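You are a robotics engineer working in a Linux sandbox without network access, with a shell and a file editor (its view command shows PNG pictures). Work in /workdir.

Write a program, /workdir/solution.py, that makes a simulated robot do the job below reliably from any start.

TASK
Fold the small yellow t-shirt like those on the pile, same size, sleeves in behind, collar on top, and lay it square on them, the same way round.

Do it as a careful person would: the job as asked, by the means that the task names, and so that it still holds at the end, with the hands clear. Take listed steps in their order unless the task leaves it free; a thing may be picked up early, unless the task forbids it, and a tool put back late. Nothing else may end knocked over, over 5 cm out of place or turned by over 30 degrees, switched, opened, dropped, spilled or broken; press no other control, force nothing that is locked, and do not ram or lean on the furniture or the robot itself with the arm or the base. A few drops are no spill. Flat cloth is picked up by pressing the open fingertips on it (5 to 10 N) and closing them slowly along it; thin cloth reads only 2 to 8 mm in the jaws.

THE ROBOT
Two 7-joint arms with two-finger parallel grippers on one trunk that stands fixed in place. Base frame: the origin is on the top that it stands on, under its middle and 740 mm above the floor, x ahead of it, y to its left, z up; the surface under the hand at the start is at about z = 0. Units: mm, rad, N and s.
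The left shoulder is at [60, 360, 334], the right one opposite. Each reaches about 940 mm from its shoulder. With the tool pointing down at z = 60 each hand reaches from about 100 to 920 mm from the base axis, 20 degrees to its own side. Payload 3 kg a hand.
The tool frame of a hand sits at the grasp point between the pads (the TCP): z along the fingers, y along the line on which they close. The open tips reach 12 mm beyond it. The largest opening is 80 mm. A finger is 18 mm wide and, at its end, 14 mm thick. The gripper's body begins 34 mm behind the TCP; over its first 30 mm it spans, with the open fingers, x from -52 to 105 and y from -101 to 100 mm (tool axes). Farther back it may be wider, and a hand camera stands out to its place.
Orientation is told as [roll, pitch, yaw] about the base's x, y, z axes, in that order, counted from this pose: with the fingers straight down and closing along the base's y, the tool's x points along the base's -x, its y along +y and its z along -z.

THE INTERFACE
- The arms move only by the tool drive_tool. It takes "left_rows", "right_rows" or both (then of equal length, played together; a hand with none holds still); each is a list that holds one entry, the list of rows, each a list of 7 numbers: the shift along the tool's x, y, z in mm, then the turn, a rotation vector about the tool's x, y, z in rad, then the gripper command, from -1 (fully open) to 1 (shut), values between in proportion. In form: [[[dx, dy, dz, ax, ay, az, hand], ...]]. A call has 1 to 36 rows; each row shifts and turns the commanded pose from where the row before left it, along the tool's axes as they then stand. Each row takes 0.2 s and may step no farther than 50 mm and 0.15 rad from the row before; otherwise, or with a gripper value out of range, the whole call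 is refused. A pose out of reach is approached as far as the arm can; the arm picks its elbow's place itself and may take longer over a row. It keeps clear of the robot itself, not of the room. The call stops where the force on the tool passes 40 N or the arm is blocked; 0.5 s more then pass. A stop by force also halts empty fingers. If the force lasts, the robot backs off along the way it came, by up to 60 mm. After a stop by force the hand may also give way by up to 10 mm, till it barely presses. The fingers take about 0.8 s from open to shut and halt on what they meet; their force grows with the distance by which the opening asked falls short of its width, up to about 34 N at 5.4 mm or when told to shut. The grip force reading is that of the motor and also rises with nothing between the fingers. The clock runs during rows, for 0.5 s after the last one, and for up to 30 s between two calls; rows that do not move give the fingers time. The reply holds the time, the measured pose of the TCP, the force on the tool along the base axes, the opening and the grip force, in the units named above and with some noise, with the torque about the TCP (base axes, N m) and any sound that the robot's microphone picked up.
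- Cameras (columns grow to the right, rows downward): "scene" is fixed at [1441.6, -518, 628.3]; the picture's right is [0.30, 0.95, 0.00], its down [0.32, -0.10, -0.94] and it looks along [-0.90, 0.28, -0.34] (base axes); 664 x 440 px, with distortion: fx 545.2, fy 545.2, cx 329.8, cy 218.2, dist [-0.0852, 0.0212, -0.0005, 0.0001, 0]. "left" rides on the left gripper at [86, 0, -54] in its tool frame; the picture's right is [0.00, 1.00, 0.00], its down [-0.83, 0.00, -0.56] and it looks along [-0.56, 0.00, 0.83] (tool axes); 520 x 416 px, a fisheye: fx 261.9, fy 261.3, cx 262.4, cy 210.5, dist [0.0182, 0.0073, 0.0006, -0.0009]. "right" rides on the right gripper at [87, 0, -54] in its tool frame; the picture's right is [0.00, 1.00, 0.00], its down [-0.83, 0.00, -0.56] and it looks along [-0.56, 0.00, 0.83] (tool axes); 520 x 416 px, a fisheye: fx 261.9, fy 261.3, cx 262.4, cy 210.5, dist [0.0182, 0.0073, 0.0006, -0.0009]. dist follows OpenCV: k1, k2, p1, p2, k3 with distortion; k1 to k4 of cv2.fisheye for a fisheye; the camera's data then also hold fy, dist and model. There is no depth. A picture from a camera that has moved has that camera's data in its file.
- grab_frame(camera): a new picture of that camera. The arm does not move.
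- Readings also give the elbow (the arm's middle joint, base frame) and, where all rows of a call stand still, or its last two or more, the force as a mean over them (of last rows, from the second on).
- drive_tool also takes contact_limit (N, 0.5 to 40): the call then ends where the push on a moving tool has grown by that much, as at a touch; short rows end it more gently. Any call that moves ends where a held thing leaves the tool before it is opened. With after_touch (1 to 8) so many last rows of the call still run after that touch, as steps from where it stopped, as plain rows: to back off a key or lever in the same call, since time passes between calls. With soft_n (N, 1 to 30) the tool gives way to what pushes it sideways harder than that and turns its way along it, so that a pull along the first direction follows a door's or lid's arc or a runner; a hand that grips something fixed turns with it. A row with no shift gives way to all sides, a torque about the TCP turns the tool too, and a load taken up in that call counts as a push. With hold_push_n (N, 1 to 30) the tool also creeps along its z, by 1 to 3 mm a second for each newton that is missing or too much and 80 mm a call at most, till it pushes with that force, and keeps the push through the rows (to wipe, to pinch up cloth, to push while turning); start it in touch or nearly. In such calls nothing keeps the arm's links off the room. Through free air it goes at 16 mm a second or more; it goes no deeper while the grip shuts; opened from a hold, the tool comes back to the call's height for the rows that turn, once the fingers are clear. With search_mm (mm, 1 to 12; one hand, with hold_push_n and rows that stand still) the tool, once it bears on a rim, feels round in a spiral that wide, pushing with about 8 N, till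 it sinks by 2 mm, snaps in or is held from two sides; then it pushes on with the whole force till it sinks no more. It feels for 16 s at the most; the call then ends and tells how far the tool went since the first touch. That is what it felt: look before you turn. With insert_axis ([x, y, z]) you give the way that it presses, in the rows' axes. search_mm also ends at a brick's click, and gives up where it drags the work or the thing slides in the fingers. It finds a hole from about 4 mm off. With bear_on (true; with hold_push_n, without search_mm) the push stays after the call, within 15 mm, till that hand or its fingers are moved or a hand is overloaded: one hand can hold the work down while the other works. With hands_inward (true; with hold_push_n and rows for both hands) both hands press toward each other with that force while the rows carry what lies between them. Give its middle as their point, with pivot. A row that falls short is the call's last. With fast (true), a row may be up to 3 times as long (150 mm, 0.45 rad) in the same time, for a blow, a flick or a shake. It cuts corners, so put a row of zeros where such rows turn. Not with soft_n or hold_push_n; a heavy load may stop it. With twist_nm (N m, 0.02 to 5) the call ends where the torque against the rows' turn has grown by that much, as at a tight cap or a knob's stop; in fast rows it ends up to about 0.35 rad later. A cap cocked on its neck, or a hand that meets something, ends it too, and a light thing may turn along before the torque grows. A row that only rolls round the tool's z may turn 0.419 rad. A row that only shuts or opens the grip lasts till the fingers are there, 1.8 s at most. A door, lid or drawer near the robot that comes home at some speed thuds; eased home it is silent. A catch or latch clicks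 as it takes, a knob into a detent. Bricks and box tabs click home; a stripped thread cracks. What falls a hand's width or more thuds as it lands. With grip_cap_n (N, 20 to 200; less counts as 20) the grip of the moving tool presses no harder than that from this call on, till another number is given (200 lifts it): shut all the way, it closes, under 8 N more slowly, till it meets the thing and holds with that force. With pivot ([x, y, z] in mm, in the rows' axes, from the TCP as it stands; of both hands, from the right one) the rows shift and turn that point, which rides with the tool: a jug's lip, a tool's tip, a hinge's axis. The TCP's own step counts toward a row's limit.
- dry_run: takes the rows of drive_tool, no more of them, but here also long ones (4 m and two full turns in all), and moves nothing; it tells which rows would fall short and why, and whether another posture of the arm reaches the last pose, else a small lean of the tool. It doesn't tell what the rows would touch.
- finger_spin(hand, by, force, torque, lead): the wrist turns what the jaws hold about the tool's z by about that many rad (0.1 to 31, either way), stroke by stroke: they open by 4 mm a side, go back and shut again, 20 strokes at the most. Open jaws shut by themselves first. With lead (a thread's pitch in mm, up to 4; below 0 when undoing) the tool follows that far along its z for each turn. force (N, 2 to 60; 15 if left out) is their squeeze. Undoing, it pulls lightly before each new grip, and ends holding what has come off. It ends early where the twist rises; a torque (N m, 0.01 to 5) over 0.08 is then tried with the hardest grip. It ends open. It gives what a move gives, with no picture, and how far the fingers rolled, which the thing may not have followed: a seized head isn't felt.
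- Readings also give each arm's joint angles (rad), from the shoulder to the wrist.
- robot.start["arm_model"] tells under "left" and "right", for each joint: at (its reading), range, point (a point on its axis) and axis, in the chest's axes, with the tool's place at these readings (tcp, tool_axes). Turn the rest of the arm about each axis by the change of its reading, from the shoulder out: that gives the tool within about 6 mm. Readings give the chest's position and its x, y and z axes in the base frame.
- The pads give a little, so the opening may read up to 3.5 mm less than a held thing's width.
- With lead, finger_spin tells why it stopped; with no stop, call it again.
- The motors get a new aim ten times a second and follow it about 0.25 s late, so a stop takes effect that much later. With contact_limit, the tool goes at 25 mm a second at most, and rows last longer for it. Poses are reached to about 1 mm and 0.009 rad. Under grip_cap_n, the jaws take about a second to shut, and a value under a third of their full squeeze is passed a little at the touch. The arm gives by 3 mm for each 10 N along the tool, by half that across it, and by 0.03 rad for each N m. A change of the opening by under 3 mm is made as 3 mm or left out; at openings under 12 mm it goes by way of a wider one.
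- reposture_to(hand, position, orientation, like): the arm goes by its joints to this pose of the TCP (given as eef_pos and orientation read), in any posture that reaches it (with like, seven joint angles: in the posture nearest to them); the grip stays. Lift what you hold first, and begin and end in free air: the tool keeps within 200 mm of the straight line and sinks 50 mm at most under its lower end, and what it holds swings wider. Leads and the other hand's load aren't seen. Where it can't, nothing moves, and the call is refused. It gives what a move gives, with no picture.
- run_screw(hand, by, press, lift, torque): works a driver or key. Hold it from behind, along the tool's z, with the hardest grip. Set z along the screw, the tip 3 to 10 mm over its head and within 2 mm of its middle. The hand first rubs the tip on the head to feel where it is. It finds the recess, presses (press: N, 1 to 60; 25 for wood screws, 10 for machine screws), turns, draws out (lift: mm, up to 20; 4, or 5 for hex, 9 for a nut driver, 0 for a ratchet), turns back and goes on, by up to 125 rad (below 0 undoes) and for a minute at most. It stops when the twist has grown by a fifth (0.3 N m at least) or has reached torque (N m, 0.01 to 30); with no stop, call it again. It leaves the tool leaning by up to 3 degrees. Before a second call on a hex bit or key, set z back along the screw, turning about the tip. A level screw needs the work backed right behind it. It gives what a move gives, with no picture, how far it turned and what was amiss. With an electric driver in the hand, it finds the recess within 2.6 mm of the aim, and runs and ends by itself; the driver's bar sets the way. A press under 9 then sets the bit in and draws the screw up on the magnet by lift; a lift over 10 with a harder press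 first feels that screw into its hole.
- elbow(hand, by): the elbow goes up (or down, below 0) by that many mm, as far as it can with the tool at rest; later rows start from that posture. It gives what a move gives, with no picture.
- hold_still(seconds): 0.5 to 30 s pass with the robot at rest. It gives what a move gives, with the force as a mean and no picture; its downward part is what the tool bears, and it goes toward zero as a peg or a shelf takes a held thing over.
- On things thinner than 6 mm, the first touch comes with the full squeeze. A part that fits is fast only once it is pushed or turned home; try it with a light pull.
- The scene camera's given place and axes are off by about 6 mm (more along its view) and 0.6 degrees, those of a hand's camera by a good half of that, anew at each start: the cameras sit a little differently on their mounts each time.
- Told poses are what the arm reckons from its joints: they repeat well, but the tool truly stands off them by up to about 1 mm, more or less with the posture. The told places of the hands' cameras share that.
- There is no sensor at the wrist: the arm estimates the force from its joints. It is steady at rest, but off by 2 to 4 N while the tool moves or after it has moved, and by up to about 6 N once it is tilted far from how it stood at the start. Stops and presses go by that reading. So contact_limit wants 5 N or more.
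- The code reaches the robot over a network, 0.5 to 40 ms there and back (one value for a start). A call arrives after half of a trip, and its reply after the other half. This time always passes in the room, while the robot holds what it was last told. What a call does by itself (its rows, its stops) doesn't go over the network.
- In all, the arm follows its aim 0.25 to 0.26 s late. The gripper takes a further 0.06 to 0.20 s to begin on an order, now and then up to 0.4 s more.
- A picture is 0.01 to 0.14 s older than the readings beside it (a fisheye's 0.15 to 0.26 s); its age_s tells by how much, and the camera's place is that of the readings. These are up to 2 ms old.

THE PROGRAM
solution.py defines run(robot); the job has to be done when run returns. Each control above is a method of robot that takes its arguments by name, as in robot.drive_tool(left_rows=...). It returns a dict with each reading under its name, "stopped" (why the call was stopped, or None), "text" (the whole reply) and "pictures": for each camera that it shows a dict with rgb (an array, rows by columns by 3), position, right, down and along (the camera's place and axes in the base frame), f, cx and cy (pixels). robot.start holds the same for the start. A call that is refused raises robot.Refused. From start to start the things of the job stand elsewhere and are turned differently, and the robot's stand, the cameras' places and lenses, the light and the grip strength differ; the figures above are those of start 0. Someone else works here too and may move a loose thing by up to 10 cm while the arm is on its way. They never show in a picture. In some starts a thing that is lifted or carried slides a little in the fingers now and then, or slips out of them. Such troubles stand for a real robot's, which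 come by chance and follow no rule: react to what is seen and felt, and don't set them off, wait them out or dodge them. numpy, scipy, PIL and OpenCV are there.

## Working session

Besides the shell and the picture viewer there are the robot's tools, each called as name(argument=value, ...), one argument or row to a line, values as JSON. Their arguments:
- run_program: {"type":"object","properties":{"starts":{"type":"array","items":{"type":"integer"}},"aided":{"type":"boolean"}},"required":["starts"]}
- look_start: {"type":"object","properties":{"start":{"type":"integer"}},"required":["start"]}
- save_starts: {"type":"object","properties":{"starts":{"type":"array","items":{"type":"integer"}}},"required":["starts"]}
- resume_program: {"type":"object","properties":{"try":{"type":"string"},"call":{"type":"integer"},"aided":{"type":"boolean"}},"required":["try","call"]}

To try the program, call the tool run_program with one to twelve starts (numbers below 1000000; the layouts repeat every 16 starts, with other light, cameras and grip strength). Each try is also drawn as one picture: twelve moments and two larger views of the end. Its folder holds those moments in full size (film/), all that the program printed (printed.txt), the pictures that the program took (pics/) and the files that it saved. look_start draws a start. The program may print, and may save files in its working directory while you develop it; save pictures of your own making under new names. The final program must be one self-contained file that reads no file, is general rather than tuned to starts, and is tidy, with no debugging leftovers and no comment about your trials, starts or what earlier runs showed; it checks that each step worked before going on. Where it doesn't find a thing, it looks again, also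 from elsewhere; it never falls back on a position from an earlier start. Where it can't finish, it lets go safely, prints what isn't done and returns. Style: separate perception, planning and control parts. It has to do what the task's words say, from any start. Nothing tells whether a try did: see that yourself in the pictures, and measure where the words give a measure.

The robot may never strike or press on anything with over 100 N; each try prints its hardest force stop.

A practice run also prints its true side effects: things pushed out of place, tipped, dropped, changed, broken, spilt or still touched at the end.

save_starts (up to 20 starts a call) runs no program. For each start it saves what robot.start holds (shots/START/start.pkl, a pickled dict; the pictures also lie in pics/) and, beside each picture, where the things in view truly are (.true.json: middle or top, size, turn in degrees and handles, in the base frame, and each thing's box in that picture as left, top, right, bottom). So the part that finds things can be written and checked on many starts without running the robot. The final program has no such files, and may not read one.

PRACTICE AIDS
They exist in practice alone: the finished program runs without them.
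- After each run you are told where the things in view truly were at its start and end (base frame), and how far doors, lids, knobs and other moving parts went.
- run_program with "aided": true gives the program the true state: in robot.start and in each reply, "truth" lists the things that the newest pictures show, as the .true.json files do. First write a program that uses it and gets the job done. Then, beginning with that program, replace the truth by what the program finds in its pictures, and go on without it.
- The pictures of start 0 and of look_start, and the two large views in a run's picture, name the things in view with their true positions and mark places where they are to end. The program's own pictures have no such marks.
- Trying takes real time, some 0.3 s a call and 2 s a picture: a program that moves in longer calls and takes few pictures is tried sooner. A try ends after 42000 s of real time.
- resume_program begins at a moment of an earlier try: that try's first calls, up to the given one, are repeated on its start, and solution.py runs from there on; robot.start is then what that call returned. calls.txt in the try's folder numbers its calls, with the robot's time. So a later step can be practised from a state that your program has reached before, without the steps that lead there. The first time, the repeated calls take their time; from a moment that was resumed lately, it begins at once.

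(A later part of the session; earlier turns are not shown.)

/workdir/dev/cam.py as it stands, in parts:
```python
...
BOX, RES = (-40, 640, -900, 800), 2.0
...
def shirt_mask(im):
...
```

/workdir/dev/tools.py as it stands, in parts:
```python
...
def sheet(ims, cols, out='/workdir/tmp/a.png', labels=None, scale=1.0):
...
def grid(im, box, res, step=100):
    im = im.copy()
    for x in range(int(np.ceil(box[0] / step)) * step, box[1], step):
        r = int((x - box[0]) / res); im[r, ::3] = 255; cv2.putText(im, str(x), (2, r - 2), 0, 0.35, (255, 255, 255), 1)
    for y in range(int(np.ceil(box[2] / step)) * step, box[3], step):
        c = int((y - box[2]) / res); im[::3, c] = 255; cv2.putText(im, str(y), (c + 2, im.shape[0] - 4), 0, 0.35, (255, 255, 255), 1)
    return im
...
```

```bash
cd /workdir; for s in 0 2 3 6 8 15; do echo == $s; grep -v "^touch\|truth" runs/014_start$s/log.txt | cut -c1-260; done; python3 dev/views.py 014 0.75 2 6
```

```text
== 0
shut #8 t=13.9 real=126 r: [251, -117, 16] F[0.3, -1.8, 3.9] w4.0
shut #18 t=38.2 real=445 r: [380, -196, 15] F[0.6, -0.8, 4.9] w4.3
L 413.70545304388315
shut #27 t=63.3 real=760 l: [317, -146, 14] F[0.6, -1.1, 1.8] w5.9
diag #28 t=70.1 real=883 l: [200, -84, 110] F[2.1, -1.1, -1.0] w5.3 r: [248, -495, 89] F[0.3, 0.1, 0.6] w4.0
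right holds H2 19.0 apex [ 428. -342.] [  4. 226. 129. 319. 343.]
shut #36 t=87.8 real=1133 l: [418, -340, 16] F[-0.3, -0.3, 0.4] w3.6
side #37 t=91.2 real=1186 l: [438, -165, 528] F[0.5, -9.3, -5.9] w3.3 r: [439, -485, 442] F[-0.4, 9.2, 1.5] w4.0
stretch #39 t=91.9 real=1198 l: [438, -165, 528] F[-0.1, -10.8, -6.3] w3.3 r: [439, -493, 441] F[0.8, 10.1, 3.1] w4.0
   !! #40 stopped in row 1 (left hand): the held thing left the tool; the commanded pose is now the measured one [439.5, -162.1, 530.3] [438.4, -504.4, 439.5]
stretch #40 t=92.8 real=1210 l: [440, -162, 530] F[1.3, -0.4, -0.9] w0.7 r: [438, -504, 440] F[-0.1, 0.9, -0.9] w4.0
stretch #41 t=93.5 real=1219 l: [440, -162, 530] F[1.2, -0.5, -1.0] w0.7 r: [440, -512, 440] F[-1.4, 1.4, -1.1] w4.0
turn #43 t=99.0 real=1303 l: [125, -165, 190] F[2.5, 0.7, -1.5] w0.7 r: [196, -493, 70] F[-0.6, -1.7, -0.6] w4.0
 #51 t=109.7 real=1386 l: [400, 480, 380] F[1.5, -2.7, -0.9] w35.6 r: [370, -280, 420] F[0.8, -1.6, -0.9] w36.0
== 2
shut #8 t=16.3 real=222 r: [183, -12, 16] F[1.0, -1.2, 6.7] w5.0
shut #20 t=42.8 real=508 r: [351, -192, 16] F[1.3, -0.7, 4.9] w4.0
L 336.8926729424408
shut #29 t=66.5 real=762 l: [452, -235, 15] F[0.7, 1.6, 2.1] w4.2
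diag #30 t=73.0 real=856 l: [200, -85, 109] F[0.7, 2.4, -0.7] w4.2 r: [250, -496, 87] F[0.1, -0.8, 0.4] w4.0
right holds H2 15.0 apex [ 446. -338.] [274. 255.  18. 367. 263.]
shut #38 t=90.3 real=1074 l: [436, -335, 17] F[0.5, 0.8, 1.5] w3.6
side #39 t=93.7 real=1124 l: [439, -163, 531] F[0.2, 0.2, -2.6] w3.6 r: [439, -489, 440] F[0.3, 1.1, 1.1] w4.0
stretch #41 t=94.4 real=1135 l: [439, -164, 531] F[0.1, -0.6, -2.7] w3.6 r: [438, -498, 439] F[0.2, 2.3, 1.0] w4.0
stretch #42 t=95.1 real=1145 l: [439, -164, 530] F[0.0, -1.3, -2.8] w3.6 r: [438, -506, 439] F[1.0, 2.8, 1.3] w4.2
stretch #43 t=95.8 real=1156 l: [439, -164, 530] F[0.1, -1.7, -3.0] w3.6 r: [438, -514, 439] F[1.3, 2.8, 2.0] w4.2
turn #45 t=100.6 real=1224 l: [124, -166, 190] F[0.6, -0.9, -0.9] w3.6 r: [196, -494, 68] F[1.6, 3.9, 0.1] w4.0
 #53 t=111.0 real=1310 l: [400, 480, 380] F[0.6, 1.0, -2.1] w36.4 r: [370, -280, 420] F[0.2, -0.4, 0.5] w36.0
== 3
shut #8 t=18.0 real=289 r: [230, -245, 15] F[0.3, -0.2, 7.9] w4.2
shut #18 t=42.4 real=582 r: [390, -204, 19] F[0.7, -1.2, 5.9] w5.4
L 346.7292461748859
shut #27 t=62.0 real=848 l: [434, -220, 16] F[-1.6, -0.2, 4.2] w4.8
diag #28 t=68.2 real=964 l: [200, -85, 111] F[-1.8, -0.8, 0.2] w4.8 r: [248, -496, 88] F[-0.3, 2.1, 2.5] w3.9
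right holds H2 17.0 apex [ 332. -318.] [ 32. 196.  23. 251. 210.]
shut #36 t=85.1 real=1245 l: [322, -317, 17] F[-0.8, 0.1, 3.4] w4.8
   !! #37 stopped in row 8 (left hand): the held thing left the tool; the commanded pose is now the measured one [432.8, -216.1, 278.4] [330.6, -502.1, 217.5]
side #37 t=87.2 real=1279 l: [433, -216, 278] F[-1.7, 0.2, 1.2] w0.0 r: [331, -502, 218] F[0.5, -0.2, 1.3] w3.9
stretch #39 t=89.0 real=1303 l: [433, -216, 278] F[-1.7, 0.5, 1.2] w0.0 r: [440, -495, 440] F[0.4, -0.8, -0.3] w3.9
stretch #40 t=89.8 real=1311 l: [433, -216, 278] F[-1.8, 0.5, 1.3] w0.0 r: [440, -503, 440] F[-0.4, 0.4, 0.8] w3.9
stretch #41 t=90.5 real=1319 l: [433, -216, 278] F[-1.8, 0.5, 1.3] w0.0 r: [440, -512, 440] F[-1.1, 0.3, 0.0] w3.9
turn #43 t=96.1 real=1385 l: [125, -166, 190] F[-0.4, 0.5, -0.3] w0.0 r: [195, -493, 71] F[0.6, -1.0, 2.5] w3.9
 #51 t=106.7 real=1454 l: [400, 480, 380] F[-2.2, 0.6, 0.1] w36.0 r: [370, -279, 420] F[0.4, -0.5, 1.9] w36.0
== 6
shut #8 t=10.8 real=100 r: [184, 191, 18] F[0.7, -1.1, 1.6] w3.9
shut #20 t=38.4 real=471 r: [379, -168, 15] F[0.5, -0.4, 3.9] w3.6
L 359.99544734114903
shut #29 t=62.3 real=730 l: [459, -165, 15] F[2.4, -0.5, 3.1] w4.5
diag #30 t=68.7 real=814 l: [199, -40, 110] F[0.0, 1.3, -1.4] w4.5 r: [250, -451, 88] F[-0.9, -1.0, -0.2] w3.6
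right holds H2 14.0 apex [ 434. -292.] [246. 246.  16. 347. 258.]
   refused left [ 426.10488242 -285.86264566  150.        ] it found no way there; nothing moved
   travel failed, moving
   !! short #35 {'left': ([426.0, -286.0, 150.0], [416.0, -229.0, 268.0], [0.9, 0.6, 0.1, 1.4, -0.1, 1.3, 0.2])}
       ['left hand out of reach, approached as far as the arm can: row 7 (row 7: the arm would meet the other arm; short by 6.0 mm and 0.035 rad)', "left joints allow a turn about the tool's z of: [2.443, 0.0]"]
   !! short #36 {'left': ([426.0, -286.0, 34.0], [416.0, -229.0, 269.0], [0.9, 0.6, 0.1, 1.4, -0.1, 1.3, 0.2])}
       ['left hand out of reach, approached as far as the arm can: row 1 (row 1: the arm would meet the other arm; short by 47.0 mm and 0.105 rad)', "left joints allow a turn about the tool's z of: [2.443, 0.0]"]
shut #38 t=80.2 real=962 l: [416, -230, 259] F[1.0, 0.7, 0.2] w0.0
   !! short #39 {'left': ([440.0, -162.0, 530.0], [416.0, -230.0, 259.0], [0.9, 0.5, 0.1, 1.6, -0.1, 1.1, 0.2]), 'right': ([440.0, -487.0, 440.0], [249.0, -451.0, 88.0], [0.2, 0.1, -0.5, 2.8, -0.2, 1.0, -0.2])}
       ['left hand out of reach, approached as far as the arm can: row 1 (row 1: the arm would meet the other arm; short by 41.0 mm and 0.0 rad)', "left joints allow a turn about the tool's z of: [2.269, 0.0]", "right joints allow a turn about the tool's z of:
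side #39 t=81.0 real=974 l: [416, -230, 259] F[1.0, 0.6, 0.2] w0.0 r: [249, -451, 88] F[-0.9, -1.0, -0.4] w3.6
stretch #41 t=84.3 real=1013 l: [416, -230, 259] F[-0.6, 0.7, 0.4] w0.0 r: [441, -493, 440] F[0.0, -2.2, -0.7] w3.6
stretch #42 t=85.0 real=1021 l: [416, -230, 259] F[-0.6, 0.6, 0.4] w0.0 r: [440, -502, 440] F[0.8, 0.3, -0.7] w3.6
stretch #43 t=85.7 real=1030 l: [416, -230, 259] F[-0.6, 0.6, 0.3] w0.0 r: [441, -510, 440] F[1.4, 0.5, -1.7] w3.6
turn #45 t=92.5 real=1141 l: [88, -168, 191] F[0.1, 0.9, 0.1] w0.0 r: [158, -494, 70] F[0.4, -1.6, -0.6] w3.6
 #53 t=103.2 real=1239 l: [400, 480, 380] F[1.9, -0.1, 0.3] w36.0 r: [370, -280, 420] F[0.6, -1.4, -1.3] w35.6
== 8
shut #8 t=17.2 real=247 r: [260, -210, 18] F[-0.4, 0.3, 4.0] w4.4
shut #18 t=42.1 real=544 r: [401, -210, 18] F[0.6, -1.2, 3.9] w4.0
L 360.38282032710157
shut #27 t=66.2 real=834 l: [302, -209, 16] F[-0.7, -0.9, 4.8] w6.4
diag #28 t=73.1 real=940 l: [199, -85, 110] F[-0.2, -1.4, -0.1] w6.0 r: [250, -496, 87] F[2.1, -1.3, -0.1] w2.2
right holds H2 56.0 apex [ 412. -314.] [ 25. 260.  31. 298. 272.]
shut #36 t=90.5 real=1175 l: [402, -314, 19] F[-0.2, -0.2, 4.4] w3.4
   !! #37 stopped in row 13 (left hand): the held thing left the tool; the commanded pose is now the measured one [440.1, -157.0, 527.6] [438.4, -491.4, 436.6]
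side #37 t=93.9 real=1228 l: [440, -157, 528] F[-1.1, -1.1, -1.2] w0.0 r: [438, -491, 437] F[0.5, 0.2, -1.6] w2.2
stretch #39 t=94.7 real=1237 l: [440, -157, 528] F[-1.1, -1.2, -1.2] w0.0 r: [440, -495, 440] F[0.2, 0.2, -1.8] w2.2
stretch #40 t=95.4 real=1245 l: [440, -157, 528] F[-1.1, -1.2, -1.2] w0.0 r: [440, -503, 440] F[0.8, -0.6, -2.6] w2.2
stretch #41 t=96.2 real=1252 l: [440, -157, 528] F[-1.1, -1.2, -1.2] w0.0 r: [440, -511, 440] F[-0.1, -1.6, -2.6] w2.2
turn #43 t=101.5 real=1325 l: [124, -167, 190] F[1.9, -0.6, -1.2] w0.0 r: [196, -493, 70] F[2.0, -0.3, -1.1] w2.2
 #51 t=116.9 real=1454 l: [400, 480, 380] F[0.3, 0.1, 0.0] w36.0 r: [370, -280, 420] F[-0.3, 0.2, -0.6] w36.2
== 15
shut #8 t=11.4 real=149 r: [203, 250, 15] F[-0.6, -2.0, 4.5] w4.5
   !! short #9 {'right': ([380.0, -35.0, 600.0], [372.0, -34.0, 602.0], [0.8, -0.3, 0.0, 1.7, 0.0, 1.7, 0.8])}
       ["right joints allow a turn about the tool's z of: [1.222, -4.538]"]
shut #18 t=34.8 real=442 r: [377, -176, 16] F[0.2, -0.5, 2.7] w3.8
L 381.6253478056384
shut #27 t=55.3 real=691 l: [318, -136, 17] F[1.9, 2.3, 4.1] w4.2
diag #28 t=62.1 real=800 l: [199, -40, 109] F[0.9, 1.6, 2.0] w3.8 r: [248, -451, 89] F[-0.4, -0.3, 0.5] w3.1
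right holds H2 21.0 apex [ 358. -320.] [ 37. 171. 126. 328. 288.]
shut #36 t=75.3 real=993 l: [348, -317, 16] F[1.7, 2.3, 3.4] w1.8
side #37 t=78.5 real=1045 l: [439, -162, 529] F[1.3, -4.8, -2.5] w1.8 r: [437, -487, 441] F[0.0, 6.5, -0.2] w2.4
stretch #39 t=79.3 real=1055 l: [439, -163, 529] F[-0.3, -5.5, -2.0] w1.8 r: [437, -494, 442] F[1.6, 9.1, 1.1] w2.4
stretch #40 t=80.1 real=1065 l: [438, -163, 529] F[-0.5, -6.3, -2.2] w1.8 r: [437, -501, 442] F[1.3, 10.5, 1.9] w2.4
stretch #41 t=80.8 real=1073 l: [438, -164, 529] F[-0.5, -8.4, -2.7] w1.8 r: [437, -508, 442] F[1.7, 12.4, 2.3] w2.4
turn #43 t=85.7 real=1142 l: [90, -168, 190] F[4.0, -7.6, -2.1] w1.8 r: [156, -490, 70] F[0.6, 7.8, 2.9] w2.4
 #51 t=97.2 real=1223 l: [400, 480, 380] F[1.2, 2.1, -0.5] w35.7 r: [370, -281, 420] F[-0.4, -1.9, 1.2] w36.4
```

View /workdir/tmp/a.png

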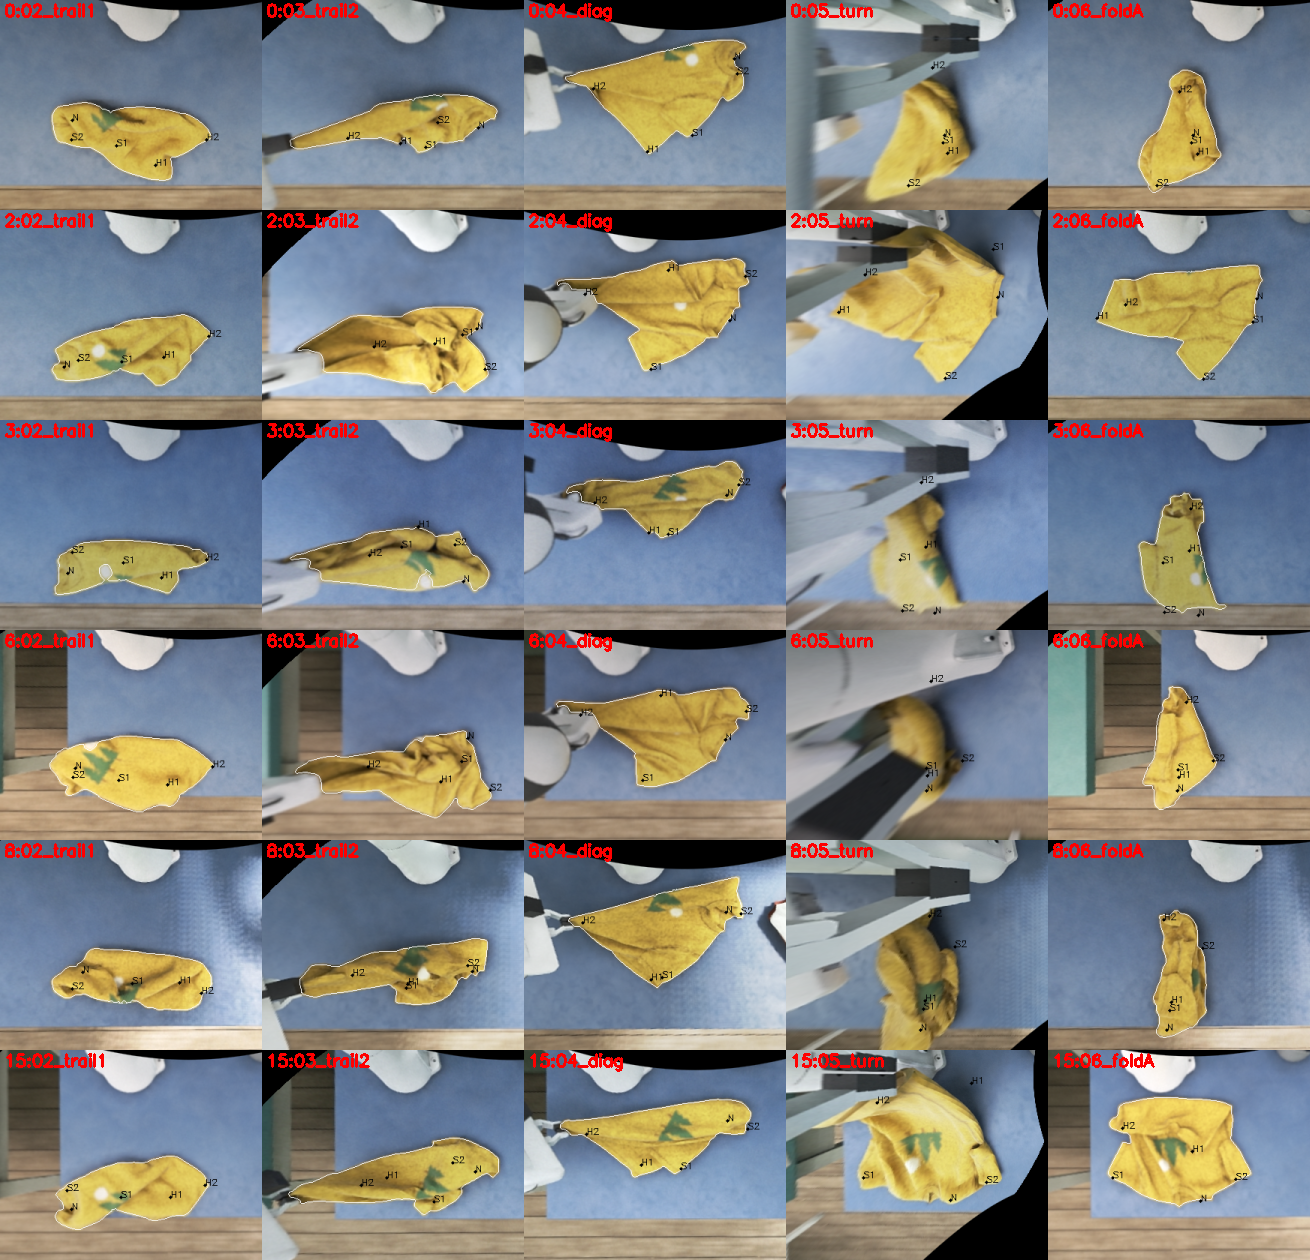

